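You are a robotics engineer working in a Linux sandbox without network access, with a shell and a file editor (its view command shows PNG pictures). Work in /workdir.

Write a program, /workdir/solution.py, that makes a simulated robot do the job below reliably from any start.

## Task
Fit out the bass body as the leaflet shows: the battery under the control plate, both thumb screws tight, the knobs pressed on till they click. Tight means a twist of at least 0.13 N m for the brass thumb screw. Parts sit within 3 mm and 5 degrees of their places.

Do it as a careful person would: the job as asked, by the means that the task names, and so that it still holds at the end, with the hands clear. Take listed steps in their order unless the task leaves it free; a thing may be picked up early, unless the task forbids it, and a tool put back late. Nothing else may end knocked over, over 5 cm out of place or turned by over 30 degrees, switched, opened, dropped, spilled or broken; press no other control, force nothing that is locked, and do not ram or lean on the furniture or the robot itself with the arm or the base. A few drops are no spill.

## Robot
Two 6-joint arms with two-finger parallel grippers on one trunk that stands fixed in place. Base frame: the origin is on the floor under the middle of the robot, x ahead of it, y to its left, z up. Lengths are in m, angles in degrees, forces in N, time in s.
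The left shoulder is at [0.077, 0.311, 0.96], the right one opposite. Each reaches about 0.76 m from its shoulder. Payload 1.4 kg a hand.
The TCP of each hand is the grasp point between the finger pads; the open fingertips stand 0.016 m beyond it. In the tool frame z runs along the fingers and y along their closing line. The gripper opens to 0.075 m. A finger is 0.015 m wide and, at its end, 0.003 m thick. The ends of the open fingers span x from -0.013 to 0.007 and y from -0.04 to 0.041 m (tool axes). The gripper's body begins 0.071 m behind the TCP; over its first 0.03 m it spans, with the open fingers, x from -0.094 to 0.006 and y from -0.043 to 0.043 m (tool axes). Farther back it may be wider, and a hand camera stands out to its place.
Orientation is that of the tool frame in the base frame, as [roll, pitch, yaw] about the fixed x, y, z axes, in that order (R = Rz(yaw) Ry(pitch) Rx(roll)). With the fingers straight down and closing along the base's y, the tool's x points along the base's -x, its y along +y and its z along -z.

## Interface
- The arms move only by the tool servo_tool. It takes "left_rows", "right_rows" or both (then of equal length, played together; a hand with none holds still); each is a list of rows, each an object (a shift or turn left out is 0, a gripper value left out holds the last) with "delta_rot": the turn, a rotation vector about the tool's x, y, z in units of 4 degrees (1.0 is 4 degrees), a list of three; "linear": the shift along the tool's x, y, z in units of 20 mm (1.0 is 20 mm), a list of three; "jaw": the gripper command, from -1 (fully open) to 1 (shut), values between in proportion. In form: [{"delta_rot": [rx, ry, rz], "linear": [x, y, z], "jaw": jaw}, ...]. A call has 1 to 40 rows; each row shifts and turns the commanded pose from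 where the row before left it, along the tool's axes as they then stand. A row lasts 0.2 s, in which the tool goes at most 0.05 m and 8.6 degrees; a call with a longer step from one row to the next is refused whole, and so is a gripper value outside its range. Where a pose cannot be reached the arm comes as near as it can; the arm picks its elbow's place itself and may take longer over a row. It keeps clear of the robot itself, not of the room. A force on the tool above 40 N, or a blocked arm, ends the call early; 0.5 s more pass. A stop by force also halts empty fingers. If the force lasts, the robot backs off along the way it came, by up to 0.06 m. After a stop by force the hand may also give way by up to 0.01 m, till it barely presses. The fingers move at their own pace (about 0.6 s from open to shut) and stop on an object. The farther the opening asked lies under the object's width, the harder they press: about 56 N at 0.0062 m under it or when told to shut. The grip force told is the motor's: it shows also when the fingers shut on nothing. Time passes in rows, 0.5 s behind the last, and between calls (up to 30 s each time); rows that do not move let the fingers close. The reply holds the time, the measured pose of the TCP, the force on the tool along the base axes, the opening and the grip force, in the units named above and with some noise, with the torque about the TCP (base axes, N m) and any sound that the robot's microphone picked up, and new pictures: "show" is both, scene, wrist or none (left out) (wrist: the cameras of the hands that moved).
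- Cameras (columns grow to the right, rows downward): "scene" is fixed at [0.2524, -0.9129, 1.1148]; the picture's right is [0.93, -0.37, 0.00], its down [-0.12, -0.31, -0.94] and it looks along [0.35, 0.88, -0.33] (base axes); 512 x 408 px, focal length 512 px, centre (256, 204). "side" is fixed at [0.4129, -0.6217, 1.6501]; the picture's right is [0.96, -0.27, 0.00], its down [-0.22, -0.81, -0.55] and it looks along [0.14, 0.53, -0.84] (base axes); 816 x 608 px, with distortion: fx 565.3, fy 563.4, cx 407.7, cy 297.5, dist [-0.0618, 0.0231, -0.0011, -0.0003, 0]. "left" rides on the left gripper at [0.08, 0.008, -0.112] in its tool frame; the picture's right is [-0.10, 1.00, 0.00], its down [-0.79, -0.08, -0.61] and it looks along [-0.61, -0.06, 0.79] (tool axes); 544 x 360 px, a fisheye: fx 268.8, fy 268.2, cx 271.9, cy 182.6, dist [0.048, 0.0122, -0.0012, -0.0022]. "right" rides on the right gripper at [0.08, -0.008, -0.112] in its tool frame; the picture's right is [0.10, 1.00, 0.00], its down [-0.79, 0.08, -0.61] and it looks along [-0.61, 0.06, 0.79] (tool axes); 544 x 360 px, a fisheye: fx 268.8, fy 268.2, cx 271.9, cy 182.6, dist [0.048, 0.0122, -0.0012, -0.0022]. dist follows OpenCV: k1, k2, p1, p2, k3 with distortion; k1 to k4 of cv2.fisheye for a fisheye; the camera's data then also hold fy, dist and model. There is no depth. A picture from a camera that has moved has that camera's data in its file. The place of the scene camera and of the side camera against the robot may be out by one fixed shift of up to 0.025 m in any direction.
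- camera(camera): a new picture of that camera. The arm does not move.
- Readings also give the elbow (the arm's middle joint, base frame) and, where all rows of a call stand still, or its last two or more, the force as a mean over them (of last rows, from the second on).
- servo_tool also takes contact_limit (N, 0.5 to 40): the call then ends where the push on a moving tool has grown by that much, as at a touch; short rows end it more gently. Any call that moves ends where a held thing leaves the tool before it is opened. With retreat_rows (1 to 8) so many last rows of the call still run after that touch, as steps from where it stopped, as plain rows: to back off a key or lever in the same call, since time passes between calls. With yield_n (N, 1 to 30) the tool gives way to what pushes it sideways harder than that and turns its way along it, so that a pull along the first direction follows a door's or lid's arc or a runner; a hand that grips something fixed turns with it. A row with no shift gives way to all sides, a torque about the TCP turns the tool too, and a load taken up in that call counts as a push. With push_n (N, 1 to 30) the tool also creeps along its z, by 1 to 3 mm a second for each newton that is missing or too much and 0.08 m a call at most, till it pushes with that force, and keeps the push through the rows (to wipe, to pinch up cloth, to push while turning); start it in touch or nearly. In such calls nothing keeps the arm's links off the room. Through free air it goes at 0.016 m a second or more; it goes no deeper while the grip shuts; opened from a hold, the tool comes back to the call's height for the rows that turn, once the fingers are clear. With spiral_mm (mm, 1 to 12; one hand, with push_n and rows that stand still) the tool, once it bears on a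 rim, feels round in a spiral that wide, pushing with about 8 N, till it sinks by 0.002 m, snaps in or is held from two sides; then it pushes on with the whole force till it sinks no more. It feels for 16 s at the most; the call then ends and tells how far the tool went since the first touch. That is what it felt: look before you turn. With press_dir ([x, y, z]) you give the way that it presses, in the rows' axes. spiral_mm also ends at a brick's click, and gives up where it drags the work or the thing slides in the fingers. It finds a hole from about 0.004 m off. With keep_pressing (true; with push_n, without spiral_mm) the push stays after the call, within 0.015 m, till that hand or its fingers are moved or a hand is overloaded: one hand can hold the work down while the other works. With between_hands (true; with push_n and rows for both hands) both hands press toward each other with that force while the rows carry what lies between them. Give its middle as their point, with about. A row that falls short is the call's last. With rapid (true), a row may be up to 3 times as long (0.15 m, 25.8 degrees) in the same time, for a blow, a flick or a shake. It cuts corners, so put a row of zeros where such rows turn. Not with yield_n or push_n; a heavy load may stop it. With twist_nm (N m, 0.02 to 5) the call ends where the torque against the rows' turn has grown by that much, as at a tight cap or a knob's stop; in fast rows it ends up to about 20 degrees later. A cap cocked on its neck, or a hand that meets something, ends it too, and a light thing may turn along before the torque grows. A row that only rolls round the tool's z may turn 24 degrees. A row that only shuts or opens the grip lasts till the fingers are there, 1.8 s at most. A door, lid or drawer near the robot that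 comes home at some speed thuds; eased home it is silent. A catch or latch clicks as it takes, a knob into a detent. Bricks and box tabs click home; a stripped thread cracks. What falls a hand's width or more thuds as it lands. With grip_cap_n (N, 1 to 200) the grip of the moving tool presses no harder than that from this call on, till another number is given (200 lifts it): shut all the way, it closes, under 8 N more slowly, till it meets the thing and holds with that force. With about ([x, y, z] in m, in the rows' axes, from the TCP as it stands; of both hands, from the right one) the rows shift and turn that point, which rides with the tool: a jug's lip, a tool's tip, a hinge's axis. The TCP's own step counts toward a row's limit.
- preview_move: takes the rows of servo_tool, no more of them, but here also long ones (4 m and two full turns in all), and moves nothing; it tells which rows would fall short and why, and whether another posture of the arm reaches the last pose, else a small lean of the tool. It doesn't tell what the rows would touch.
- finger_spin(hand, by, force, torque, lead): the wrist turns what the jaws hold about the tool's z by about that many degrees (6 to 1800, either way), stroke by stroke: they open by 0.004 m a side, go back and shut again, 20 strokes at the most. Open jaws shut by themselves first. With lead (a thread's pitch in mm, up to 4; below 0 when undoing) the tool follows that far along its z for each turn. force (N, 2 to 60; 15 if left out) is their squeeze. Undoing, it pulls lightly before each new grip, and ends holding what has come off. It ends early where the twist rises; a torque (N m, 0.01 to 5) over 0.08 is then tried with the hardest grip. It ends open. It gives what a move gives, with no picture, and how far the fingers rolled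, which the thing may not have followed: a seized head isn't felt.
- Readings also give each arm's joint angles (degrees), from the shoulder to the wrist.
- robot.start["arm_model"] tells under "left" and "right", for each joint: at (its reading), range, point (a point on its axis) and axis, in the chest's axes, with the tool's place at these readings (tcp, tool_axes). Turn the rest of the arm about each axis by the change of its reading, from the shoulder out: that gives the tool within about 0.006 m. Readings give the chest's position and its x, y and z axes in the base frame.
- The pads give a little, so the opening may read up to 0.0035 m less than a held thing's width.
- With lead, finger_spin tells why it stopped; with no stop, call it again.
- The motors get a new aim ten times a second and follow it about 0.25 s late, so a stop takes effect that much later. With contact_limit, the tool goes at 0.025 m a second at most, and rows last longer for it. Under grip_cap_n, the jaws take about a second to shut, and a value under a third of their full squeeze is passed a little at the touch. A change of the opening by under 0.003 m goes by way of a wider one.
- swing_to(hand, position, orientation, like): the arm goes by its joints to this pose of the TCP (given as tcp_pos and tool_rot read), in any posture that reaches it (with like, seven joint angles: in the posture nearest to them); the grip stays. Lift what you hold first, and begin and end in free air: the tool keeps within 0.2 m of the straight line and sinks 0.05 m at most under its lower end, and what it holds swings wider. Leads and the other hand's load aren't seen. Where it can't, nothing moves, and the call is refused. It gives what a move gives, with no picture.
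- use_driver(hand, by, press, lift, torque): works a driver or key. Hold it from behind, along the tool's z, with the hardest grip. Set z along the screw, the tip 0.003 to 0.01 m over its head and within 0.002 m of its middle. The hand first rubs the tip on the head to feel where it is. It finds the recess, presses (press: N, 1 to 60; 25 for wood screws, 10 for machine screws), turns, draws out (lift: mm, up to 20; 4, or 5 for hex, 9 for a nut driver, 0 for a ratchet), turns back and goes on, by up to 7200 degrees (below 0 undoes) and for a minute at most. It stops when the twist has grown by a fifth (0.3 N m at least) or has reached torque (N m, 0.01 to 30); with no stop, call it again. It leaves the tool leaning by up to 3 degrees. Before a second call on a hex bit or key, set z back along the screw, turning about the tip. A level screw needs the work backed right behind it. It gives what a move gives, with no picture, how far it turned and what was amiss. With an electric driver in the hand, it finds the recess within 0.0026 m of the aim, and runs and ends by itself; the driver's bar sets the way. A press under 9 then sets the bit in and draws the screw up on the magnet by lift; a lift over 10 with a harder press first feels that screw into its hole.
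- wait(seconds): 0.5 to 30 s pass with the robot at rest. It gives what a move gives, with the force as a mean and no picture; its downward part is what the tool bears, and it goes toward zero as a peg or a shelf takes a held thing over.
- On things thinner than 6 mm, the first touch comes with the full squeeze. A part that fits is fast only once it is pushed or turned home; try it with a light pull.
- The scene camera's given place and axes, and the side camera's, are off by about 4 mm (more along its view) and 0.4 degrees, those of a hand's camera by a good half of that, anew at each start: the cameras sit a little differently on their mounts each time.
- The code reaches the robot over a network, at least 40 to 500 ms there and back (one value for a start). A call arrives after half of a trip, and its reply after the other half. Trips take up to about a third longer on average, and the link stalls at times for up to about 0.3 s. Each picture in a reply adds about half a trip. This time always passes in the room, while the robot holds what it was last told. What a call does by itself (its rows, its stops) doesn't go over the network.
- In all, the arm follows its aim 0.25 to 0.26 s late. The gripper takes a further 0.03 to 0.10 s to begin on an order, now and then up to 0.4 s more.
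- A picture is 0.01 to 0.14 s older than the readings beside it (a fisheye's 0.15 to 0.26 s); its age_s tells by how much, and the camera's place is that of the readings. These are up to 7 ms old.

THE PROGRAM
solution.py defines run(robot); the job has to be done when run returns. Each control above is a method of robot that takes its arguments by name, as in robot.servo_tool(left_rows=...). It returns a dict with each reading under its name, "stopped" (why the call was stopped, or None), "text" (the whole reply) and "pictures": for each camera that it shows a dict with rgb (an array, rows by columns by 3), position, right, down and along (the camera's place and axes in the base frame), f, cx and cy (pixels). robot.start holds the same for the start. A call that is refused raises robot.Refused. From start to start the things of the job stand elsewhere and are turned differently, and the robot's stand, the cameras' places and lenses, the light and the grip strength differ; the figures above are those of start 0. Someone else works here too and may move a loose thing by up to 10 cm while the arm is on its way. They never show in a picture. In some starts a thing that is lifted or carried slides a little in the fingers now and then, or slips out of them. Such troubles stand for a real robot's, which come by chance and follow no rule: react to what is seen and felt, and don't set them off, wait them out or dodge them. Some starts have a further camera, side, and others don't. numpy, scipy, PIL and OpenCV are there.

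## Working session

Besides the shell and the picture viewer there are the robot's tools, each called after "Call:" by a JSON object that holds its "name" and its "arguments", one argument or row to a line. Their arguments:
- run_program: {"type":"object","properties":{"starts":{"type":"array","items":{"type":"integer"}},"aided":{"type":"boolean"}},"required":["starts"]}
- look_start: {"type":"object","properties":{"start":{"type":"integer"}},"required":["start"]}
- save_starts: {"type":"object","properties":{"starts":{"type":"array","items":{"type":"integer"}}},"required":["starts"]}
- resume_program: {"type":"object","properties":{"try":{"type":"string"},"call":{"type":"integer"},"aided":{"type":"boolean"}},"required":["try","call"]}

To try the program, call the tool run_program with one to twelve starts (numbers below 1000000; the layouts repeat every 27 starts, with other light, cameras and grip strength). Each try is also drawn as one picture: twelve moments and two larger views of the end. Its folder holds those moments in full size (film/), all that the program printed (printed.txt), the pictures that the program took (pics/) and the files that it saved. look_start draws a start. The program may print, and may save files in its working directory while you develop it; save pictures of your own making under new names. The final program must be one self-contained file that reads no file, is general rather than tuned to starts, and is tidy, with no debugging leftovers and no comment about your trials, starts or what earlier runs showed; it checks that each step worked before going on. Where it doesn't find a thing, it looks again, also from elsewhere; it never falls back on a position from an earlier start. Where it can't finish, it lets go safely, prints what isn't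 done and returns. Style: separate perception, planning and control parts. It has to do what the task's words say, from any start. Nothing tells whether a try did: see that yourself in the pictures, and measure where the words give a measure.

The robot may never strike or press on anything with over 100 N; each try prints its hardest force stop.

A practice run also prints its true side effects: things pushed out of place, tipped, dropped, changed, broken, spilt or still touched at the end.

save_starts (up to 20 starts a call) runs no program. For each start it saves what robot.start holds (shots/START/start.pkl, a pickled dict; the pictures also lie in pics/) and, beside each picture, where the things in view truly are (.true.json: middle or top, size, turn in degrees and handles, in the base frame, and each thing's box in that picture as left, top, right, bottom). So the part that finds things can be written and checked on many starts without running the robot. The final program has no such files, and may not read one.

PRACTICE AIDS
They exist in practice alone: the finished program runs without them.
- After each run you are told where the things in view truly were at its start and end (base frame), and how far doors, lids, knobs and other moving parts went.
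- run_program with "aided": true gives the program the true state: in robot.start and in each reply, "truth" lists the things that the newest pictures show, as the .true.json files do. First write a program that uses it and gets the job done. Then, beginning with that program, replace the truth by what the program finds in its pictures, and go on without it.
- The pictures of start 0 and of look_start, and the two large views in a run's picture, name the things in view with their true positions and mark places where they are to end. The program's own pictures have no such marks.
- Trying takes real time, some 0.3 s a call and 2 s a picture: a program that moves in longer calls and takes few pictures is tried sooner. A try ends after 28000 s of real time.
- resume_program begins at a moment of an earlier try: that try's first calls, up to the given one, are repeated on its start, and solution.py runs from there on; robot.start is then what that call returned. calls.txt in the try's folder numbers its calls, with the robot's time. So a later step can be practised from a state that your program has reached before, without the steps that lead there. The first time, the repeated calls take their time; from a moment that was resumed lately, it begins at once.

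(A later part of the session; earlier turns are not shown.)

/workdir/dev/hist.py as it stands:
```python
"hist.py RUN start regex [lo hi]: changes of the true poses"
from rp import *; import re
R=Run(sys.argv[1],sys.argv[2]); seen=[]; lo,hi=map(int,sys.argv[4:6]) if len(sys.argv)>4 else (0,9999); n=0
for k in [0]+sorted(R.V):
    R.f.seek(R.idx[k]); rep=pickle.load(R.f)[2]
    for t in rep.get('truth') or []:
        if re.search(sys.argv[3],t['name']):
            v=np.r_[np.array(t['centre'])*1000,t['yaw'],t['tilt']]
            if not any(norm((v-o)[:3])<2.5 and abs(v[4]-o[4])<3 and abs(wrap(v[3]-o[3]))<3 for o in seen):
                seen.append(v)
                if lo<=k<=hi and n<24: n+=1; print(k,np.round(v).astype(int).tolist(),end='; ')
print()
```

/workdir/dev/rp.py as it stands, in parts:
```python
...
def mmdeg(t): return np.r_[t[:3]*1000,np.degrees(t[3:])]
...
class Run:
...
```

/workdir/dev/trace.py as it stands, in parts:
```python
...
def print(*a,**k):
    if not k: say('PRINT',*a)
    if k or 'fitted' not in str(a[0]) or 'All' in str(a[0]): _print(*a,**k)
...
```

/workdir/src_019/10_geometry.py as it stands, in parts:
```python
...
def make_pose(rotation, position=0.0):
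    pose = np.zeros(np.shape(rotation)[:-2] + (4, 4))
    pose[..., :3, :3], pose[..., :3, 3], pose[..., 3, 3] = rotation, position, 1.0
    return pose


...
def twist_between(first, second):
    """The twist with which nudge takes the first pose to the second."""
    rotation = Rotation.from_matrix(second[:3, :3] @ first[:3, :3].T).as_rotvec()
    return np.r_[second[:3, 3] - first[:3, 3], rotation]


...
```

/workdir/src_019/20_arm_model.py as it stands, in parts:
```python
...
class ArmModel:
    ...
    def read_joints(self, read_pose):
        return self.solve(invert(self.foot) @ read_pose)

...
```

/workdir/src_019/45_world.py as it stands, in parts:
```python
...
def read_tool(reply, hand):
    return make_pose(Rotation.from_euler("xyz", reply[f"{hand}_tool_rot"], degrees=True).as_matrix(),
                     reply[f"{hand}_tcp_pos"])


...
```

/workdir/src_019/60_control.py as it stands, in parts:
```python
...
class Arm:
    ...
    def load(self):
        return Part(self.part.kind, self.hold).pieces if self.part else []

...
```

```bash
cd /workdir && cat dev/rec.py; cat dev/pk.py; cat src/35_calibration.py | sed -n 1,223p
```

```text
import pickle,time,os,json,sys,traceback
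np.set_printoptions(suppress=True,precision=1,linewidth=200)
START=int(os.getcwd().split('start')[-1].split('/')[0].split('_')[0]) if 'start' in os.getcwd() else -1
LIMIT=5800
class Rec:
    def __init__(s,r): s.r=r; s.start=r.start; s.Refused=r.Refused; s.f=open('log.pk','wb'); s.n=0; s.t0=time.time(); s.t=open('trace.txt','w'); s.dump('start',{},r.start)
    def dump(s,name,kw,rep):
        d=dict(rep); d['pictures']={h:dict(p,rgb=cv2.imencode('.png',np.asarray(p['rgb']))[1]) for h,p in (rep.get('pictures') or {}).items() if h in HANDS}
        pickle.dump((name,kw,d),s.f); s.f.flush()
    def __getattr__(s,name):
        def call(**kw):
            if time.time()-s.t0>LIMIT or os.path.exists('/workdir/STOP'): raise RuntimeError('dev time limit')
            rep=getattr(s.r,name)(**kw); s.n+=1; s.dump(name,kw,rep)
            odd={k:v for k,v in rep.items() if v is not None and not any(k.endswith(e) for e in('time','tcp_pos','tool_rot','wrist_force','wrist_torque','finger_gap','grip_force','joint angles','elbow','chest position','chest axes','text','pictures','truth','mean force','z of','heard0','stops so far'))}
            if odd: say('   !',name,odd)
            return rep
        return call
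def say(*a): print(REC.n,*a,file=REC.t,flush=True)
def record(robot):
    global REC; REC=Rec(robot); return REC
def mmdeg(t): return np.r_[t[:3]*1000,np.degrees(t[3:])]
"pecks per insertion: digits = readings per descent (1 = straight in); ! = setback after"
import re,sys,glob,collections,numpy as np
D=collections.defaultdict(list); H=collections.defaultdict(list)
for run in sys.argv[1:]:
  for d in sorted(glob.glob(f'/workdir/runs/{run}_start*')):
    s=d.split('start')[-1]; cur=None
    for l in open(d+'/trace.txt'):
        m=re.match(r'(\d+) PICK (\w+) . seat (\d).*> r\S+ t(-?\d+)',l)
        if m: cur=[m[2],[],m[1],m[4]]; first=True
        elif cur and ' hold ' in l:
            cur[1].append(0); m=re.search(r'TRUE \[(.*?)\]',l)
            if m and first: H[cur[0]].append(np.hypot(*map(float,m[1].split()[:2]))); first=False
        elif cur and 'PECK' in l: cur[1][-1]+=1
        elif cur and 'PRINT' in l:
            t=''.join(map(str,cur[1])); ok='fitted' in l
            if t.strip('0'): D[cur[0]].append(t if ok and len(t)<4 else f'{t}{"" if ok else "!"}({s}:{cur[2]} t{cur[3]})')
            cur=None
for k,v in D.items():
    c=collections.Counter(v); print(k,' '.join(f'{a}x{b}' if b>1 else a for a,b in sorted(c.items(),key=lambda x:(len(x[0]),x[0]))),'| hold err',np.round(np.percentile([h for h in H[k] if h<20] or [0],[50,80,95]),1))


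# ======================================================================================================
# Perception: the body, the trays, and the calibration of the arms against them
# ======================================================================================================

class Grid:
    """Square cells over the work area; rows go along y and columns along x."""

    def __init__(self, cell, low=(0.0, -0.8), high=(1.0, 0.8)):
        self.cell, self.low = cell, np.array(low)
        self.xy = np.stack(np.meshgrid(*(np.arange(a, b, cell) for a, b in zip(low, high))), -1)
        self.shape = self.xy.shape[:2]

    def at_height(self, height):
        return np.dstack([self.xy, np.broadcast_to(height, self.shape)])

    def fill(self, image, loop, value):
        return cv2.fillPoly(image, [np.int32((loop[:, :2] - self.low) / self.cell * 8)], value, shift=3)

    def mask(self, loops):
        image = np.zeros(self.shape, np.uint8)
        for loop in loops:
            self.fill(image, loop, 1)
        return image

    def look_up(self, image, points):
        cells = np.int32((points[..., :2] - self.low) / self.cell + 0.5)
        return image[np.clip(cells[..., 1], 0, self.shape[0] - 1), np.clip(cells[..., 0], 0, self.shape[1] - 1)]


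def warmth(rgb):
    return (rgb[..., 0] - rgb[..., 2]) / (rgb[..., 0] + rgb[..., 2] + 15)


def trace_sides(rectangle, spacing, inset):
    """A contour along a rectangle's sides, short of its corners, with the warmer colour outside."""
    contour = trace(rectangle, spacing) + np.eye(7)[6]
    return contour[norm(contour[:, None, :3] - rectangle).min(1) > inset]


class Fixture:
    """A large thing that seldom moves.  Its place is x, y and yaw."""

    height, place, found, missing = TABLE, np.zeros(3), False, False
    PATTERN_GRID = Grid(0.004, (-0.26, -0.26), (0.261, 0.261))
    SEARCH_GRID = Grid(0.004, (-0.1, -0.8), (1.15, 0.8))

    @property
    def pose(self):
        return level_pose(*self.place[:2], self.height, self.place[2])

    def search(self, view):
        """The place at which the fixture's pattern best matches the picture, seen as from above."""
        pixels = view.project(self.SEARCH_GRID.at_height(self.height))
        feature = self.feature(sample(view.rgb, pixels)) * sample(view.clear, pixels, cv2.INTER_NEAREST)
        matches = []
        for yaw in self.yaws:
            pattern = cv2.GaussianBlur(np.float32(self.pattern(turn(Z, yaw))), (0, 0), 1)
            _, score, _, corner = cv2.minMaxLoc(cv2.matchTemplate(np.float32(feature), pattern, cv2.TM_CCORR))
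            matches.append((score, *(self.SEARCH_GRID.xy[corner[::-1]] - self.PATTERN_GRID.low), yaw))
        return max(matches)[1:]


class Body(Fixture):
    height, yaws = BODY_TOP, range(-180, 180, 4)
    RIMS = np.vstack([trace_sides(rim, 0.004, 0.003) for rim in POCKETS + [CAVITY]])

    def contour(self, eye):
        return self.RIMS

    def feature(self, rgb):
        return np.clip((warmth(rgb) - 0.35) * 8, -1, 1)

    def pattern(self, pose):
        whole = self.PATTERN_GRID.mask([apply(pose, BODY_OUTLINE)])
        holes = self.PATTERN_GRID.mask([apply(pose, rim) for rim in POCKETS + [CAVITY, BRIDGE]])
        return cv2.erode(whole, disc(8)) - 3.0 * holes - 0.7 * (cv2.dilate(whole, disc(4)) - cv2.erode(whole, disc(2)))


class Tray(Fixture):
    yaws = range(-90, 90, 3)
    FELT, RIM = 0.005, 0.011

    def __init__(self, length, width, blocks=()):
        self.inside, self.outside, self.blocks = oblong(length - 7, width - 7), oblong(length + 7, width + 7), blocks
        self.relief = [self.outside + self.RIM * Z, self.inside + self.FELT * Z, *blocks]
        self.middle = trace_sides(oblong(length, width), 0.009, 0.012)

    def contour(self, eye):
        """The inner and outer edge of the moulded rim; which line of it shows depends on the side it is seen from."""
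        points, tangents = self.middle[:, :3], self.middle[:, 3:6]
        outward = np.cross(tangents, Z)
        slope = (dot(eye - points, outward) / eye[2])[:, None]
        grazed = unit(outward - slope * Z)
        inner = np.where(slope > 0, 10.2 * Z - 1.14 * grazed, 5.4 * Z - 2.65 * grazed) - 1.96 * outward
        outer = np.where(slope > 0, 7.8 * Z + 1.19 * grazed, 10.2 * Z + 1.14 * grazed) + 1.96 * outward
        return np.c_[np.r_[points + MM * inner, points + MM * outer], np.r_[tangents, -tangents], np.ones(2 * len(points))]

    def feature(self, rgb):
        ridge = cv2.morphologyEx(rgb[..., 0] - rgb[..., 2], cv2.MORPH_TOPHAT, disc(3))
        return np.clip(ridge / (rgb[..., 0] + 25) * 8, 0, 1)

    def pattern(self, pose):
        rim = self.PATTERN_GRID.mask([apply(pose, self.outside)]) - self.PATTERN_GRID.mask([apply(pose, self.inside)])
        return rim - cv2.GaussianBlur(np.float32(rim), (0, 0), 3)


class Calibration:
    """A Kalman filter over both arms' errors and the places of the fixtures."""

    def __init__(self, models, fixtures):
        self.models, self.fixtures = models, fixtures
        size = ArmModel.ERROR_MEAN.size
        self.state = np.r_[np.tile(ArmModel.ERROR_MEAN.ravel(), len(models)), np.zeros(3 * len(fixtures))]
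        self.root = np.diag(np.r_[np.tile(ArmModel.ERROR_SPREAD.ravel(), len(models)), np.zeros(3 * len(fixtures))])
        self.span = {hand: slice(size * n, size * (n + 1)) for n, hand in enumerate(models)}
        self.span.update({fixture: slice(2 * size + 3 * n, 2 * size + 3 * n + 3) for n, fixture in enumerate(fixtures)})
        for hand, model in models.items():
            model.errors = self.state[self.span[hand]].reshape(-1, 6)
        for fixture in fixtures:
            fixture.place = self.state[self.span[fixture]]

    def loosen(self, owner, spread):
        noise = np.zeros((len(self.state), np.size(spread)))
        noise[self.span[owner]] = np.diag(np.ravel(spread))
        self.root = np.linalg.qr(np.c_[self.root, noise].T, mode="r").T

    def note_travel(self, hand, degrees):
        """Forgets the slack of the joints that have moved."""
        keep = np.ones_like(ArmModel.ERROR_MEAN)
        keep[ArmModel.SLACK] = 0.9 * np.exp(-np.abs(degrees) / (1, 10, 10, 10, 10, 10))
        self.state[self.span[hand]] *= keep.ravel()
        self.root[self.span[hand]] *= keep.reshape(-1, 1)
        self.loosen(hand, np.sqrt(1 - keep ** 2) * ArmModel.ERROR_SPREAD + 0.01 * ArmModel.ERROR_SPREAD)

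    def camera_rates(self, hand, joints, mount):
        """The camera's twist for a unit of each entry of the state."""
        model, rates = self.models[hand], np.zeros((6, len(self.state)))
        pose = model.true_pose(joints) @ mount
        varied = model.true_pose(joints, model.errors + 1e-5 * np.eye(model.errors.size).reshape(-1, 6, 6)) @ mount
        rates[:, self.span[hand]] = np.transpose([twist_between(pose, other) for other in varied]) / 1e-5
        return rates

    def anchor(self, fixture, view, camera_rates):
        """Puts a fixture where the picture shows it: unsure by as much as the camera's pose."""
        fixture.place[:] = fixture.search(view)
        ray = fixture.pose[:3, 3] - view.eye
        moves = camera_rates[:3] + np.cross(camera_rates[3:].T, ray).T
        level = moves[:2] - np.outer(ray[:2] / ray[2], moves[2])
        carry = np.eye(len(self.state))
        carry[self.span[fixture]] = np.r_[level, np.degrees(camera_rates[5:])]
        self.root = carry @ self.root

    def update(self, view, hand, joints, mount, clear, newcomer=None):
        """Corrects the state and the view's pose by the fixtures' edges, which are looked for in the mask clear.

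        A fixture whose edges are missing is tried nearby, and then searched for as a newcomer is.  A new place is
        taken only if the picture bears it out."""
        known = [fixture for fixture in self.fixtures if fixture.found]
        before = self.state.copy(), self.root, view.pose
        support = self.correct(view, hand, joints, mount, clear, known) if known else {}
        after = self.state.copy(), self.root, view.pose
        for fixture, on_edge in support.items():
            if len(on_edge) >= 25:
                fixture.missing = on_edge.mean() < 0.35
        missing = [fixture for fixture in known if fixture.missing]
        for anew, fixture in [*itertools.product((False, True), missing)] + [(True, newcomer)] * bool(newcomer):
            self.state[:], self.root, view.pose = before
            old_place = fixture.place.copy()
            if anew:
                self.anchor(fixture, view, self.camera_rates(hand, joints, mount))
            self.loosen(fixture, (0.0055, 0.0055, 2.5))
            trial = self.correct(view, hand, joints, mount, clear, dict.fromkeys(known + [fixture]))
            needed = max(0.65 * len(trial[fixture]), 0.52 * len(fixture.contour(Z)) if anew else 20)
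            gain = sum(map(np.sum, trial.values())) - sum(map(np.sum, support.values()))
            leap = fixture.found * norm((fixture.place - old_place)[:2])
            if trial[fixture].sum() > needed and gain > needed / 2 and leap < 0.2:
                fixture.found, fixture.missing = True, False
                return
        self.state[:], self.root, view.pose = after

    def correct(self, view, hand, joints, mount, clear, fixtures):
        """One step of the filter.  Returned is, for each fixture, whether each of its points in view is on an edge."""
        start, camera_rates, counts = self.state.copy(), self.camera_rates(hand, joints, mount), {}

        def settle(values):
            self.state[:] = start + self.root @ values
            view.pose = self.models[hand].true_pose(joints) @ mount

        def observe(values, reach):
            settle(values)
            profiles, all_rates = [], []
            for fixture in fixtures:
                contour = carry_contour(fixture.pose, fixture.contour(apply(invert(fixture.pose), view.eye)))
                seen, strength, rates = view.edges(contour, reach, clear)
                rows = -twist_rates(contour[seen, :3], rates, view.eye) @ camera_rates
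                own = twist_rates(contour[seen, :3], rates, fixture.pose[:3, 3])
                rows[:, self.span[fixture]] = own[:, (0, 1, 5)] * (1, 1, np.radians(1))
                counts[fixture] = len(rows)
                profiles.append(strength)
                all_rates.append(rows @ self.root)
            return np.vstack(profiles), np.vstack(all_rates)

        values, root, on_edge = align(observe, len(self.state))
        settle(values)
        self.root = self.root @ root
        return dict(zip(counts, np.split(on_edge, np.cumsum(list(counts.values())))))


def measure_mount(view, gap):
    """The camera's pose in the tool's frame, from the fingers in a picture whose view has the nominal one."""
    contour = np.array([np.r_[a + share * (b - a), unit(b - a), 0] for line in FINGER_LINES
                        for side in both_fingers(line, gap) for a, b in zip(side, side[1:])
                        for share in (0.1, 0.3, 0.5, 0.7, 0.9)])
    nominal, spread = view.pose, np.array([0.0022, 0.0018, 0.0022, 0.003, 0.003, 0.003])

    def observe(values, reach):
        view.pose = nudge(nominal, values * spread)
        seen, strength, rates = view.edges(contour, reach, view.clear)
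        return strength, -twist_rates(contour[seen, :3], rates, view.eye) * spread

    return nudge(nominal, align(observe, 6)[0] * spread)
```

```bash
cd /workdir && awk '$1>=43 && $1<=92' runs/019_start85/trace.txt | cut -c1-150 | head -60; cd dev; python hist.py 019 85 body 0 200; cat rp.py | head -40
```

```text
43 PUSH r r0.49 t5 j6:-55 m26 [-159.    9.    0.]
45 look r 175/177 0/3 0/0 | 
49  descend [-0.2  0.  -0. ] trim [-1.7  0.8 -4.4]
50  push [ 0.5  0.6 19.6] [-1.6, 0.5, 7.9] gap0.0
51  push [13.   1.3 19.8] [2.3, 0.5, 6.8] gap0.0
52  push [21.6  1.9 19.8] [5.2, 1.6, 3.8] gap0.0
53  push [31.3  2.3 19.9] [8.2, -0.8, 3.8] gap0.0
54  push [30.6  5.1 20.3] [3.9, -5.3, 5.1] gap0.0
55  push [23.4  8.2 21.6] [9.8, -2.3, 4.7] gap0.0
56  push [21.7  9.7 21.8] [12.4, -1.1, 5.9] gap0.0
57  push [24.8  9.7 21.6] [12.9, -0.2, 7.3] gap0.0
58  push [26.3  8.1 20.6] [12.1, 0.2, 8.5] gap0.0
59    ! servo_tool {'stopped': 'stopped in row 4 (right hand): the arm was blocked (hand on something outside); the commanded pose is now the measured
59 PRINT body: stopped in row 4 (right hand): the arm was blocked (hand on something outside); the commanded pose is now the measured one
61 look r 1/125 74/118 1/18 | 2/124 74/118 1/20 | 5/189 74/118 1/20 | MOVED [ 1.1 -0.1  0.   3.3 -0.5 -0.9 -0.1 -4.7 -2.4]
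63 look r 5/182 77/84 3/41 | 17/182 76/84 3/41 | 7/182 77/84 3/41 | 61/177 77/84 4/41 | 8/181 77/84 53/107 | 
65 look r 4/185 85/102 0/0 | 9/189 85/102 0/0 | 4/185 85/102 0/0 | 65/166 85/102 0/0 | 4/185 85/102 53/117 | 
65 PUSH r r0.50 t0 j6:80 m22 [-159.1    7.7    0. ]
67 look r 1/144 1/3 5/94 | 14/163 2/3 5/94 | 2/145 2/3 6/95 | 16/132 2/3 5/94 | 2/145 1/3 19/108 | 
76  descend [ 2.4  2.2 10.7] trim [ 9.   0.7 -2.5]
77  push [ 2.1  2.4 36.3] [0.6, -2.4, 15.1] gap0.0
78  push [14.7  2.3 36.7] [2.0, -2.0, 16.4] gap0.0
79  push [25.8  2.7 36.7] [4.8, -3.3, 13.7] gap0.0
80  push [28.4  7.8 36.5] [3.0, -3.3, 11.7] gap0.0
81  push [18.1 12.2 36.7] [3.6, -2.1, 13.8] gap0.0
82  push [ 7.7 10.4 36.8] [4.7, -1.1, 16.5] gap0.0
83  push [ 1.1  6.6 36. ] [2.9, -1.7, 16.6] gap0.0
84  push [-1.7  3.1 34.3] [5.5, -0.1, 14.9] gap0.0
85  push [-3.5  0.7 33.5] [6.1, -1.3, 16.4] gap0.0
86  push [-3.6 -0.5 32.5] [6.1, -1.1, 15.3] gap0.0
87  push [-1.7 -1.4 31.9] [6.8, -1.3, 16.6] gap0.0
88  push [-3.7 -0.8 30.3] [4.5, -0.9, 15.7] gap0.0
90 gone [-163.     6.7    0. ]
92 look r 15/189 95/100 1/56 | 23/189 93/100 3/55 | 16/189 94/100 4/57 | 58/162 94/100 1/56 | 17/189 93/100 57/86 | MOVED [ 5.  -3.3 -0.5  0.2 -1.4  0
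0 [507, -57, 749, 177, 0]; 61 [498, -80, 812, 121, 15]; 63 [499, -72, 759, 111, 2]; 92 [495, -71, 759, 111, 2]; 
"replay helpers: Run(run,start).view(call) -> (W, view, record)"
from fing import *; import sys,os
cv2.setNumThreads(1)
NAME={'saddle':SADDLE,'cream':CREAM_PICKUP,'long':LONG_PICKUP,'rest':THUMB_REST,'battery':BATTERY,'plate':PLATE,'screw':SCREW,'knob':KNOB}
def mmdeg(t): return np.r_[t[:3]*1000,np.degrees(t[3:])]
def stream(f):
    f=open(f,'rb')
    while True:
        p=f.tell()
        try: yield p,pickle.load(f)
        except Exception: return
class Run:
    def __init__(s,run,n):
        s.d=f'/workdir/runs/{run}_start{n}/'; s.n=n
        if not os.path.exists(s.d+'idx.pk'): pickle.dump([p for p,_ in stream(s.d+'log.pk')],open(s.d+'idx.pk','wb'))
        s.idx=pickle.load(open(s.d+'idx.pk','rb')); s.f=open(s.d+'log.pk','rb'); s.V={r['n']:r for _,r in stream(s.d+'views.pk')}; s.W=World(s.call(0)[2])
    def call(s,k):
        s.f.seek(s.idx[k]); c=pickle.load(s.f)
        for p in c[2]['pictures'].values(): p['rgb']=cv2.imdecode(p['rgb'],1)
        return c
    def view(s,k):
        while k not in s.V: k-=1
        r=dict(s.V[k]); W=s.W; h=r['hand']; rep=r['rep']=s.call(k)[2]; W.calibration.state[:]=r['state']; W.calibration.root=np.float64(r['root'])
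        for f,x in zip(W.calibration.fixtures,r['found']): f.found=x
        W.parts=[Part(NAME[a],b,c,d) for a,b,c,d in r['parts']]; W.bare=np.unpackbits(r['bare']).reshape(W.MAP.shape)>0; W.mishaps=r['mishaps']; W.middle=np.r_[apply(W.body.pose,BODY_MIDDLE)[:2],TABLE]
        r['joints']=W.models[h].read_joints(read_tool(rep,h)); W.calibration.update=lambda *a:None
        v=W.take_in(h,rep['pictures'][h],r['joints'],rep[h+'_finger_gap']); del W.calibration.update
        return W,v,r
def label(im,s): return cv2.putText(np.ascontiguousarray(im),str(s),(3,14),0,.45,(0,255,255),1)
def show(v,things=(),centre=None,half=60,size=300,g=.7,mask=True):
    im=255*(v.rgb/255)**g
    if mask: im=im*(.75+.25*v.clear[...,None])
    if centre is None: k=size/544; o=np.zeros(2); im=cv2.resize(np.uint8(im),None,fx=k,fy=k,interpolation=cv2.INTER_CUBIC)
    else:
        o=np.round(v.project(centre))-half; k=size/(2*half); im=cv2.resize(cv2.getRectSubPix(np.uint8(im),(2*half,2*half),tuple(o+half-.5)),(size,size),interpolation=cv2.INTER_CUBIC)
    for i,t in enumerate(things):
        P=t if isinstance(t,np.ndarray) else np.vstack(part_lines(t[0],t[1],v.eye))
        col=t[2] if not isinstance(t,np.ndarray) and len(t)>2 else (0,255,0)
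        for u in (v.project(P[:,:3])-o+.5)*k-.5: cv2.circle(im,tuple(np.int32(u*16)),12,col,-1,cv2.LINE_AA,4)
    return im
```

```bash
cd /workdir && ls runs | grep -E 'start(4|31|58|85|112)$'; for d in $(ls runs | grep -E 'start(4|31|58|85|112)$'); do echo $d; grep -E 'PUSH|gone|blocked' runs/$d/trace.txt 2>/dev/null | cut -c1-120 | head -8; done; grep -n "PULL_POINT\|PUSH_POINT" src/*; sed -n 30,72p src/15_shapes.py
```

```text
016_start31
016_start4
016_start58
017_start4
019_start85
016_start31
33 PUSH right r0.50 t0 j6:-69 m22 [-96.8 -25.1   0. ]
54 PUSH right r0.41 t10 j6:-63 m54 [-95.3 -26.2 -15. ]
016_start4
33 PUSH right r0.50 t0 j6:-69 m21 [-96.8 -25.2   0. ]
54 PUSH right r0.42 t15 j6:-80 m37 [-86.4 -46.9 -18.3]
016_start58
33 PUSH right r0.50 t0 j6:-69 m22 [-96.8 -25.1   0. ]
54 PUSH right r0.36 t0 j6:-44 m51 [-100.    -1.3    0. ]
017_start4
41 PUSH r r0.49 t5 j6:-55 m25 [-159.6    9.3    0. ]
61 gone [-128.8   14.2   -0. ]
67 PUSH r r0.41 t0 j6:-49 m45 [-42.8  -0.7   0. ]
79 gone [-12.2   5.8  -0. ]
85 PUSH r r0.41 t0 j6:-49 m44 [-42.9  -0.7   0. ]
97 gone [-12.3   4.9  -0. ]
103 PUSH r r0.41 t0 j6:-49 m44 [-42.8  -0.7   0. ]
115 gone [-12.4   5.5  -0. ]
019_start85
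43 PUSH r r0.49 t5 j6:-55 m26 [-159.    9.    0.]
59    ! servo_tool {'stopped': 'stopped in row 4 (right hand): the arm was blocked (hand on something outside); the comm
59 PRINT body: stopped in row 4 (right hand): the arm was blocked (hand on something outside); the commanded pose is now
65 PUSH r r0.50 t0 j6:80 m22 [-159.1    7.7    0. ]
90 gone [-163.     6.7    0. ]
src/15_shapes.py:47:PULL_POINT, PUSH_POINT = MM * np.array([(127, -10, -9), (184, -2, -9)])     # for sliding it toward its neck, and back
src/50_planning.py:298:        return self.push(apply(pose, PULL_POINT if distance > 0 else PUSH_POINT), distance * pose[:3, 0], 0.025)


# The body's frame: on its top face in the middle of the long pocket, with x toward the neck.
BODY_OUTLINE = MM * np.array([(x, y, 0) for x, y in (
    (-140, 0), (-138, -60), (-131, -105), (-115, -141), (-90, -163), (-59, -169), (-28, -161), (5, -142), (42, -119),
    (84, -107), (139, -116), (193, -128), (228, -124), (248, -112), (246, -95), (215, -83), (190, -70), (181, -52),
    (192, -38), (230, -40), (240, 18), (258, 52), (290, 72), (340, 80), (374, 92), (372, 108), (340, 124), (280, 136),
    (220, 131), (165, 116), (129, 110), (89, 119), (30, 146), (-10, 157), (-45, 158), (-88, 148), (-118, 126),
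    (-135, 85))])
CAVITY_X, CAVITY_Y, SCREW_SPAN, SHAFT_PITCH = -23.0, -83.85, 73.6, 37.7
POCKETS = [oblong(20.9, 94.65), oblong(28.85, 55.75, 0, 91.7, 21), oblong(28.85, 55.75, 0, 124.25, -20.95)]
CAVITY = oblong(114.85, 39.1, 0, CAVITY_X, CAVITY_Y)
NECK_POCKET = oblong(52, 62, 0, 198, -0.5)
BRIDGE = oblong(60, 91, 0, -75.7, 0)
BODY_RELIEF = [CAVITY - 28 * MM * Z, BRIDGE + 7.2 * MM * Z, oblong(6, 91, 14, -103), circle(3, 8, 39.7, 84.4),
               circle(3, 8, 83.3, 84.4)] + [rim - 12 * MM * Z for rim in POCKETS + [NECK_POCKET]]
BODY_MIDDLE = MM * np.array([119, -5, 0])
PULL_POINT, PUSH_POINT = MM * np.array([(127, -10, -9), (184, -2, -9)])     # for sliding it toward its neck, and back
TRAY_BLOCKS = [oblong(27, 80, 17, -49), oblong(35, 8, 8, 113, -40), oblong(35, 8, 8, 113, 40)]

# From the table under the body's middle: the table's top, the part of it that holds no other goods, and the leaflet
# and the wall that stand behind it.
TABLE_TOP = oblong(650, 1200, 0, -15, radius=100)
WORK_AREA = MM * np.array([(x, side * y, 0) for side in (1, -1)
                           for x, y in ((230, 340), (90, 560), (-220, 560), (-295, 460))[::side]])
BACKDROP = [oblong(300, 400, 250, 425), oblong(300, 1600, 500, 550)]

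# The robot's own slab, which carries the arms and overhangs the table: its top, and the corners of a box around it.
SLAB_TOP, SLAB_LOW, SLAB_HIGH = oblong(245, 900, 893, 42.5), np.array([-0.08, -0.45, 0.8]), np.array([0.173, 0.45, 0.895])

# A finger in the tool's frame, with y counted from its pad: the outer edge on the camera's side, the pad's
# far edge and the tip, as the hand's camera sees them.
FINGER_LINES = [MM * np.array(line) for line in (
    [(7.5, 2.6, 10.3), (7.5, 6.5, -12.7), (7.5, 9.6, -20.7), (7.5, 22.2, -50.7), (7.5, 22.5, -62.7)],
    [(-10, 0, 9.4), (-22, 0, -6.7), (-36, 0, -28.9)],
    [(7.5, 0.5, 12.7), (7.5, 1.9, 12.7)])]
FINGER = MM * np.array([(7.5, 0, 13), (7.5, 2.5, 13), (5, 0, 16), (5, 2.5, 16), (-7, 0, 16), (-7, 2.5, 16),
                        (7.5, 22.5, -51), (7.5, 22.5, -71), (7.5, 0, -71), (-65, 0, -71), (-65, 22.5, -71)])
FINGER_RAIL = block(68, 86, -85, -66, x=-26)


def both_fingers(points, gap):
    return [(points + gap / 2 * Y) * (1, side, 1) for side in (1, -1)]
```

```bash
cd /workdir/dev && cat > n.py <<'E'
from rp import *
def cmd(R,lo,hi,h):
    # reconstruct the commanded pose
    W=R.W; m=W.models[h]; C=None
    for k in range(0,hi+1):
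        R.f.seek(R.idx[k]); name,kw,rep=pickle.load(R.f)
        T=read_tool(rep,h)
        if C is None or (name=='swing_to' and kw['hand']==h): C=T
        for r in kw.get(h+'_rows',[]):
            C=C@make_pose(Rotation.from_rotvec(np.array(r['delta_rot'])*4,degrees=True).as_matrix(),np.array(r['linear'])*.02)
        if k>=lo: print(k,len(kw.get(h+'_rows',[])),round(rep['time'],1),np.round(T[:3,3]*1000),np.round(mmdeg(twist_between(T,C))),np.round(m.read_joints(C)-m.read_joints(T),1),rep[h+'_wrist_force'])
        if 'now the measured' in rep['text']: C=T
np.set_printoptions(suppress=True,linewidth=200)
cmd(Run('019',85),50,59,'right'); print(); cmd(Run('017',4),48,60,'right')
E
python n.py; grep -h "blocked" /workdir/runs/*/trace.txt | cut -c1-100 | wc -l; grep -l "blocked" /workdir/runs/*/trace.txt
```

```text
50 7 137.1 [493. -40. 767.] [ -2.   0. -24.   0.   0.   0.] [ 0.1  2.3  1.3 -3.3 -0.3 -0.1] [-1.6, 0.5, 7.9]
51 4 138.5 [491. -38. 768.] [-15.  -1. -25.  -0.   3.   0.] [ 0.3  2.1  1.4 -0.8 -1.9  0.4] [2.3, 0.5, 6.8]
52 5 140.2 [486. -37. 768.] [-32.  -2. -26.  -1.   7.   0.] [ 0.9  2.3  0.9  3.  -3.2  1.1] [5.2, 1.6, 3.8]
53 6 142.0 [481. -35. 768.] [-55.  -3. -27.  -2.  11.   1.] [ 1.9  1.9  1.8  6.6 -5.1  1.6] [8.2, -0.8, 3.8]
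54 8 144.2 [465. -31. 769.] [-74.  -8. -28.  -3.  15.   1.] [ 2.4  1.9  2.2  9.8 -6.9  2.5] [3.9, -5.3, 5.1]
55 8 146.5 [443. -27. 770.] [-85. -15. -30.  -5.  18.   1.] [ 2.6  2.5  2.4 11.5 -8.3  2.9] [9.8, -2.3, 4.7]
56 6 148.3 [427. -25. 770.] [-94. -21. -30.  -6.  20.   0.] [ 2.9  3.   2.8 12.6 -8.6  3.3] [12.4, -1.1, 5.9]
57 4 149.8 [415. -24. 770.] [-97. -27. -30.  -7.  21.  -1.] [ 2.6  3.1  3.4 12.8 -9.2  3.4] [12.9, -0.2, 7.3]
58 4 151.2 [402. -24. 768.] [-99. -32. -29.  -7.  21.  -1.] [ 2.3  3.3  3.7 13.  -9.6  3.5] [12.1, 0.2, 8.5]
59 4 153.1 [405. -21. 774.] [-116.  -39.  -35.   -9.   26.   -2.] [  2.6   4.    4.   15.8 -11.9   4.8] [1.4, 0.2, 0.7]

48 7 129.8 [492. -40. 766.] [ -1.  -0. -24.  -0.   1.   0.] [-0.1  2.9 -0.  -2.2 -0.4 -0. ] [-3.8, -1.4, 9.2]
49 4 131.2 [491. -39. 768.] [-14.  -0. -25.  -0.   3.   0.] [ 0.3  2.3  1.2 -0.7 -1.9  0.5] [5.5, 2.9, 6.1]
50 5 132.8 [486. -37. 768.] [-32.  -2. -26.  -1.   7.   0.] [ 0.8  2.1  1.4  2.7 -3.7  0.9] [5.6, 0.4, 6.7]
51 7 134.8 [481. -36. 769.] [-55.  -3. -27.  -2.  12.   1.] [ 1.9  2.1  1.5  7.  -5.1  1.7] [12.7, 2.4, 2.9]
52 8 137.0 [464. -31. 769.] [-74.  -9. -29.  -4.  16.   1.] [ 2.4  2.3  1.7 10.2 -7.   2.2] [11.8, -0.3, 2.1]
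53 8 139.2 [443. -27. 770.] [-86. -15. -30.  -5.  18.   1.] [ 2.7  2.6  2.5 11.5 -8.   2.8] [11.2, -1.2, 4.6]
54 6 141.0 [423. -25. 770.] [-91. -22. -30.  -6.  20.  -0.] [ 2.6  3.2  2.6 12.4 -8.9  3. ] [11.0, -1.0, 6.1]
55 4 142.6 [411. -24. 769.] [-94. -27. -30.  -6.  20.  -1.] [ 2.3  3.3  3.3 12.3 -9.3  3.3] [12.2, 0.2, 7.6]
56 4 144.0 [400. -26. 769.] [-98. -31. -30.  -8.  21.  -1.] [ 2.6  3.6  3.4 12.8 -9.   3.9] [13.1, 0.5, 8.0]
57 4 145.4 [384. -25. 768.] [-97. -35. -30.  -8.  21.  -2.] [ 2.3  3.8  3.7 12.4 -9.3  4. ] [13.9, -0.5, 9.3]
58 4 146.8 [373. -26. 768.] [-100.  -38.  -29.   -9.   21.   -2.] [ 2.6  4.   3.9 12.6 -9.3  4.2] [13.0, 0.3, 10.6]
59 4 148.2 [361. -25. 768.] [-103.  -41.  -29.   -9.   22.   -2.] [  2.7   4.2   3.8  13.2 -10.4   4.3] [13.5, 1.1, 11.4]
60 15 151.8 [369. -26. 775.] [-4.  1. -3.  0.  1.  0.] [ 0.1  0.4  0.   0.2 -0.9  0.1] [-1.7, -2.7, 0.8]
4
/workdir/runs/013_start25/trace.txt
/workdir/runs/019_start85/trace.txt
```

```bash
cd /workdir && python dev/pk.py 019; cat dev/x2.py | head -60; grep -h "PRINT" runs/019_start*/trace.txt | grep -v fitted | grep -v "body isn't" | cut -d' ' -f3- | cut -c1-70 | sort | uniq -c | sort -rn | head -30
```

```text
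saddle 1x32 2x5 3 4 41x3 42 4441(27:73 t6) 444444444!(70:47 t42) | hold err [1.2 1.8 2.4]
cream 1x17 2x3 3x2 | hold err [1.3 1.6 1.7]
long 1x10 41 44444440!(33:230 t42) | hold err [1.3 1.7 2.7]
rest 1x10 2 41 | hold err [1.8 2.6 3.4]
battery 1x11 4444(34:385 t0) | hold err [1.4 2.5 2.8]
plate 1x10 2 3 | hold err [1.4 1.7 2.3]
screw 1x11 2 3x3 41x2 441 442 443 4!(34:490 t0) 4!(27:538 t24) 44444(29:642 t24) 4444441(126:495 t24) | hold err [1.5 2.4 4. ]
knob 1x27 2 3 41x3 441 2!(89:969 t48) 4!(42:930 t42) | hold err [1.8 3.5 4.1]
class Done(Exception): pass
VAR=[(5,(2,3,4,5,6)),(8,(3,4,5,6,7,8)),'spiral',(12,(4,6,8,10,12)),(3,(2,3,4,5))]
_ins=Worker.insert
def xins(self,transfer):
    part,kind,expected=self.part,self.part.kind,self.hold
    if kind not in (SADDLE,SCREW): return _ins(self,transfer)
    in_seat=invert(self.world.seat_pose(kind,transfer.seat))@transfer.target; clear=(kind.entry+3.5)*MM; hover=clear+.016
    self.travel(raised(transfer.target@invert(self.hold),hover)); t0=time.time()
    for n in range(25):
        if time.time()-t0>1150: break
        var=VAR[n%5]; offset=apply(turn(Z,137.5*n+START*50),X)*2*MM
        try:
            if n<2 or n%5==3: expected=self.sight_hold(expected)
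            home=self.world.seat_pose(kind,transfer.seat)@in_seat@invert(self.hold); goal=shift(*offset)@home
            at=lambda:mmdeg(twist_between(home,self.pose))[:3]
            self.descend(raised(goal,clear),hover-clear,.9*MM,above=3*MM,rounds=1)
            self.move(raised(goal,-7*MM),speed=.031); L=[at()]
            if L[0][2]>1.2:
                if var=='spiral':
                    self.note(self.robot.servo_tool(**{self.hand+'_rows':[{}]*3},push_n=8,spiral_mm=10,press_dir=(-self.pose[2,:3]).tolist())); L.append(at())
                else:
                    for radius in var[1]:
                        ring=turn(Z,np.arange(0,360,36))[:,:3,0]*radius*MM+(L[0][2]-var[0])*MM*Z
                        self.play(self.model.joints_for(nudge(goal,self.trim+np.pad(ring,((0,0),(0,3)))))); L.append(at())
                        if L[-1][2]<L[0][2]-3: break
                    self.move(raised(goal,-7*MM),speed=.031); L.append(at())
            T=[t for t in self.reply.get('truth') or [] if SHORT[kind] in t['name'] and t['centre'][2]>.76]
            say('RUB',var if var=='spiral' else var[0],offset[:2]*1000,*L,[(t['centre'][2],t['tilt']) for t in T])
            if var=='spiral':
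                for _ in range(4):
                    if at()[2]<20: self.play(self.line(self.aim,raised(self.model.true_pose(self.aim),.025),.04))
                self.take_aim()
            self.move(raised(goal,hover+4*MM))
        except Setback as s: print(s); self.move(raised(self.pose,.025))
    raise Done
Worker.insert=xins
def xrun(j):
    W=j.world; lay=START%27
    try:
        if lay in (8,18):
            kind=LONG_PICKUP if lay==8 else SADDLE; j.survey('left'); m=W.models['left']
            for _ in range(3):
                try:
                    p=j.inspect(max(W.loose(kind),key=lambda p:m.span(p.pose[:3,3]))); d=Planner(W,p).drag(p,'left')
                    if not d: break
                    p.pose=shift(*j.worker('left').push(d))@p.pose
                except Setback as s: print(s)
            j.fit_all(SADDLE)
        j.survey('right'); j.survey('left')
        if lay in (1,6,16):
            j.fit_all(BATTERY); j.fit_all(PLATE)
            for _ in range(4):
                try:
                    L=[j.inspect(p) for p in W.loose(SCREW) if p in W.parts]
                    j.bring_home(j.inspect(max(W.loose(SCREW),key=lambda p:tilt_of(p.pose))),next_seat(W,SCREW))
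                except Setback as s: print(s); j.let_go()
        elif lay==24: j.fit_all(BATTERY); j.fit_all(PLATE); j.fit_all(SCREW)
        else: j.fit_all(SADDLE)
    except Done: pass
Job.run=xrun
      6 saddle: it isn't where it was seen
      6 cream pickup: it isn't where it was seen
      3 long pickup: it isn't where it was seen
      2 thumb screw: it isn't where it was seen
      2 saddle: it is no longer where it was
      2 knob: it doesn't click
      1 thumb screw: the fingers don't find its head
      1 thumb screw: the arm fell short of a pose
      1 thumb screw: stopped in row 5 (right hand): the force on the tool pass
      1 thumb screw: it doesn't sit in its seat
      1 thumb screw: it doesn't come tight
      1 saddle: it doesn't go into its seat
      1 long pickup: the fingers didn't get down beside it
      1 long pickup: stopped in row 7 (left hand): the force on the tool passe
      1 long pickup: stopped in row 1 (right hand): the held thing left the to
      1 knob: it isn't where it was seen
      1 control plate: it isn't where it was seen
      1 control plate: it is no longer where it was
      1 body: stopped in row 4 (right hand): the arm was blocked (hand on some
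      1 battery: stopped in row 9 (right hand): the held thing left the tool; 
      1 battery: it is no longer where it was
```

```bash
cd /workdir && grep -h "seatfit" runs/019_start*/trace.txt | grep -v " plate" | awk '{k=$3; s=($4=="STRAYED")?$5:$4; split(s,a,"/"); print k, ($4=="STRAYED"?"S":"")a[1]"/"a[2]}' | sort | awk '{if($1!=p){printf "\n%s:",$1;p=$1} printf " %s",$2}' | cut -c1-420; echo; grep -h "seatfit plate" runs/019_start*/trace.txt | cut -c1-60 | head -14; cat src/40_parts_seen.py | sed -n 1,125p
```

```text
battery: 0.94/0.53 1.04/0.44 1.08/0.41 1.08/0.45 1.10/0.45 1.10/0.51 1.11/0.45 1.11/0.46 1.12/0.45 1.13/0.48 1.14/0.45 1.15/0.45
cream: 0.80/0.76 0.85/0.63 0.85/0.75 0.86/0.62 0.86/0.63 0.88/0.63 0.88/0.63 0.89/0.62 0.90/0.62 0.90/0.64 0.91/0.62 0.91/0.62 0.93/0.75 0.96/0.63 0.98/0.75 1.02/0.63 1.04/0.63 1.05/0.76 1.08/0.63 1.08/0.63 1.10/0.63 1.10/0.77
knob: 0.82/1.00 0.83/1.00 0.84/1.00 0.85/1.00 0.86/1.00 0.86/1.00 0.86/1.00 0.86/1.00 0.88/1.00 0.89/1.00 0.89/1.00 0.89/1.00 0.89/1.00 0.90/1.00 0.90/1.00 0.90/1.00 0.91/1.00 0.92/1.00 0.92/1.00 0.92/1.00 0.93/0.98 0.93/1.00 0.93/1.00 0.93/1.00 0.94/1.00 0.94/1.00 0.95/1.00 0.96/1.00 0.96/1.00 0.96/1.00 0.97/1.00 0.97/1.00 0.98/1.00
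long: 0.87/0.52 0.98/0.85 1.02/0.53 1.03/0.85 1.04/0.85 1.05/0.86 1.07/0.86 1.08/0.52 1.08/0.86 1.11/1.00 1.12/0.86
rest: 0.37/1.00 0.93/1.00 1.07/1.00 1.08/1.00 1.10/1.00 1.11/1.00 1.12/1.00 1.12/1.00 1.12/1.00 1.13/1.00 1.13/1.00 1.14/1.00
saddle: 0.67/1.00 0.78/1.00 0.78/1.00 0.80/1.00 0.80/1.00 0.80/1.00 0.81/1.00 0.83/1.00 0.84/1.00 0.86/1.00 0.87/1.00 0.87/1.00 0.88/1.00 0.89/1.00 0.89/1.00 0.91/1.00 0.91/1.00 0.92/1.00 0.93/1.00 0.94/1.00 0.94/1.00 0.96/1.00 0.97/1.00 0.98/1.00 0.98/1.00 0.99/1.00 1.00/1.00 1.00/1.00 1.01/1.00 1.01/1.00 1.01/1.00 1.01/1.00 1.02/1.00 1.02/1.00 1.03/1.00 1.04/1.00 1.04/1.00 1.05/1.00 1.05/1.00 1.05/1.00 1.05/1.00 1.
screw: 0.31/1.00 0.71/1.00 0.80/1.00 0.82/1.00 0.83/1.00 0.84/1.00 0.84/1.00 0.84/1.00 0.85/1.00 0.85/1.00 0.85/1.00 0.85/1.00 0.88/1.00 0.89/1.00 0.90/1.00 0.90/1.00 0.90/1.00 0.91/1.00 0.91/1.00 0.91/1.00 0.92/1.00 0.92/1.00 0.93/1.00 0.97/1.00 S0.41/1.00

441  seatfit plate  0.82/1.00 [ 0.5  1.1  1.6 -1.7 -0.3 -0.3
477  seatfit plate  0.86/1.00 [ 0.5  1.3  1.1 -1.5 -0.  -0.3
383  seatfit plate  0.82/1.00 [ 0.1  0.9  1.6 -1.5 -0.  -0.1
457  seatfit plate STRAYED 0.66/0.54 [ 1.4  0.5  0.   0.  -0
364  seatfit plate  0.93/0.84 [ 0.3  0.6  0.7  0.3 -0.2 -0.1
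498  seatfit plate  1.04/0.60 [-0.2  0.4  0.8  0.2 -0.9  0.2
511  seatfit plate  0.92/1.00 [ 1.2  1.5  1.4 -1.8  0.   0.1
485  seatfit plate  0.94/1.00 [ 1.   1.2  1.7 -1.5  0.2  0.7
426  seatfit plate  1.07/0.63 [-0.8  0.8  0.9  0.3 -1.  -0.1
432  seatfit plate  0.78/1.00 [ 0.   1.3  1.6 -1.9  0.3  0.3
467  seatfit plate  0.85/0.71 [0.5 0.3 0.4 0.5 0.2 0. ] 0.90
1740  seatfit plate  0.85/0.85 [ 2.2  1.6  0.7 -0.7  1.3 -0.
412  seatfit plate  0.83/1.00 [ 0.1  1.5  1.4 -1.1 -0.4 -0.9


# ======================================================================================================
# Perception: the parts
# ======================================================================================================

SURE_ENOUGH, STILL_THERE = 0.66, 0.5        # how like a part a picture must be to find it, and to keep it
CLEARLY = 0.2                               # how much more like it at another pose, to take that one


def behind(faces, points, eye):
    """Whether a convex piece, given by its faces, hides each point from the eye."""
    depth, rate = points @ faces[:, :3].T + faces[:, 3] + 0.3 * MM, (eye - points) @ faces[:, :3].T
    crossing = -depth / np.where(rate == 0, 1e-12, rate)
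    return np.where(rate < 0, crossing, 0).max(1) < np.where(rate < 0, 1, crossing).min(1)


def part_lines(kind, pose, eye):
    """The contours of a part that this eye can see: the outline of its main piece, and its details."""
    eye = apply(invert(pose), eye)
    spacing = max(norm(eye) / 100, kind.radius / 20)
    loops = [silhouette(piece, eye) for piece in kind.pieces] + kind.marks
    outline, *details = [trace(loop, spacing, 6) for loop in loops]
    details = np.vstack([outline[:0]] + details)
    return carry_contour(pose, outline), carry_contour(pose, details[~behind(kind.faces, details[:, :3], eye)])


def fit_part(kind, guess, views, freedom):
    """The pose that lays a part's lines on the edges in some views.  Each row of freedom is a twist by which the
    guess may well be out."""
    def observe(values, reach):
        pose, profiles, all_rates = nudge(guess, values @ freedom), [], []
        for view in views:
            contour = np.vstack(part_lines(kind, pose, view.eye))
            seen, strength, rates = view.edges(contour, reach, view.clear)
            profiles.append(strength)
            all_rates.append(twist_rates(contour[seen, :3], rates, pose[:3, 3]) @ freedom.T)
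        return np.vstack(profiles), np.vstack(all_rates)

    return nudge(guess, align(observe, len(freedom))[0] @ freedom)


def leeway(level, height, tilt, yaw):
    """The freedom of a part that stands on something, from spreads in mm and degrees."""
    return np.diag(np.r_[MM * np.array([level, level, height]), np.radians([tilt, tilt, yaw])])


def ramp(values, zero, one):
    return np.clip((values - zero) / (one - zero), 0, 1)


def local_median(values, mask):
    coarse = np.uint8(np.clip(128 + 100 * values * mask, 0, 255))[::4, ::4]
    return cv2.resize(np.float32(cv2.medianBlur(coarse, 31)), values.shape[::-1]) / 100 - 1.28


def colour_maps(rgb, grey, table, felt):
    """How well each pixel has each colour, from 0 to 255.  grey is the table's colour; table and felt are masks."""
    red, green, blue = cv2.split(np.log((cv2.GaussianBlur(rgb, (0, 0), 0.7) + 6) / (grey + 6)))
    warm, purple, yellow = red - blue, red + blue - 2 * green, green - blue
    light = green - felt * (np.median(green[felt > 0]) if felt.any() else 0)
    light -= local_median(light, table | felt)
    tint, deep = yellow - local_median(yellow, table), purple - 0.3 * warm
    maps = {"brass": ramp(-purple - np.maximum(0.6 * warm - 0.25, 0.16), -0.04, 0.04) * ramp(yellow, 0.22, 0.34),
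            "cream": ramp(tint + 0.15 * light, 0.03, 0.11) * ramp(warm, 0.55, 0.42) * ramp(purple, 0.0, -0.04),
            "rosewood": ramp(purple + 0.25 * warm, 0.05, 0.13) * ramp(abs(warm - 0.48), 0.43, 0.28) * ramp(light, 0.1, -0.25),
            "blue": ramp(deep - (np.median(deep[felt > 0]) if felt.sum() > 500 else 0.05), 0.09, 0.2) * ramp(warm, -0.15, -0.35),
            "black": ramp(light - 1.2 * felt * np.clip(warm + 0.3, -0.1, 0.25), -0.45, -0.9) * ramp(abs(warm), 0.55, 0.4)
            * ramp(yellow, 0.25, 0.15),
            "plain": ramp(abs(warm + 0.1), 0.65, 0.5) * ramp(abs(purple), 0.2, 0.1) * ramp(light, -1.1, -0.7)}
    return {name: np.uint8(255 * shares) for name, shares in maps.items()}


def edge_support(view, contour):
    """How much of a contour is in view, and how much of that lies on edges; both from 0 to 1."""
    if not len(contour):
        return 0.0, 0.0
    seen, strength, _ = view.edges(contour, 2, view.clear)
    offsets, weights = edge_peaks(strength)
    return seen.mean(), np.minimum(2 * weights * (np.abs(offsets) < 1.0), 1).max(1).sum() / max(len(weights), 1)


def shows_patch(kind, pose, view):
    return kind.patch is not None and apply(invert(pose), view.eye)[2] > kind.patch[0, 2]


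def likeness(kind, pose, view):
    """How much of a part at this pose would be in view, and how like it the picture is there (1 is perfect)."""
    outline, details = part_lines(kind, pose, view.eye)
    (in_view, on_edge), (details_in_view, details_on_edge) = edge_support(view, outline), edge_support(view, details)
    if in_view < 0.3:
        return 0.0, 0.0
    detail = 0.25 * details_in_view * min(len(details) / 8, 1) * (details_on_edge - 0.3)

    def share(colour, mask):
        return cv2.mean(view.colours[colour], mask & view.clear & ~(view.body * (pose[2, 3] < BODY_TOP - 5 * MM)))[0] / 255

    inside = view.paint([outline[:, :3]])
    ring = cv2.dilate(inside, disc(5)) - cv2.dilate(inside, disc(2))
    inside = cv2.erode(inside, disc(1))
    if shows_patch(kind, pose, view):
        patch, other_end = (view.paint([apply(pose @ turn(Z, yaw), kind.patch)]) & inside for yaw in (0, 180))
        detail += 0.3 * (share(kind.colour, other_end) - share(kind.colour, patch))
        inside -= patch
    coloured = details_on_edge if kind is PLATE else share(kind.colour, inside) - share(kind.colour, ring & view.ground)
    cluttered = 1 - share("plain", ring & view.ground) if (ring & view.ground).any() else 0.0
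    return in_view, 0.5 * on_edge + 0.5 * coloured - 0.3 * cluttered + detail


def appraise(kind, pose, views):
    """The likeness over several views; a part that stands upright is thought a little likelier."""
    in_view, scores = np.transpose([likeness(kind, pose, view) for view in views])
    return in_view @ scores / max(in_view.sum(), 0.85) - (0.04 if kind is SCREW else 0.12) * (tilt_of(pose) > 12)


def cover_blob(kind, poses, view, feature, pixel):
    """Tries a part's silhouettes near a pixel.  Returned are the sum of feature under the best, and its pose."""
    loops = [view.project(silhouette(apply(pose, kind.pieces[0]), view.eye)) - pixel for pose in poses]
    half = int(min(np.abs(np.vstack(loops)).max(), 150)) + 2
    window = cv2.getRectSubPix(feature, (4 * half + 1, 4 * half + 1), pixel.tolist())
    matches = []
    for pose, loop in zip(poses, loops):
        template = cv2.fillPoly(np.zeros((2 * half + 1,) * 2, np.float32), [np.int32((loop + half) * 8)], 1, shift=3)
        if shows_patch(kind, pose, view):
            cv2.fillPoly(template, [np.int32((view.project(apply(pose, kind.patch)) - pixel + half) * 8)], -1, shift=3)
```

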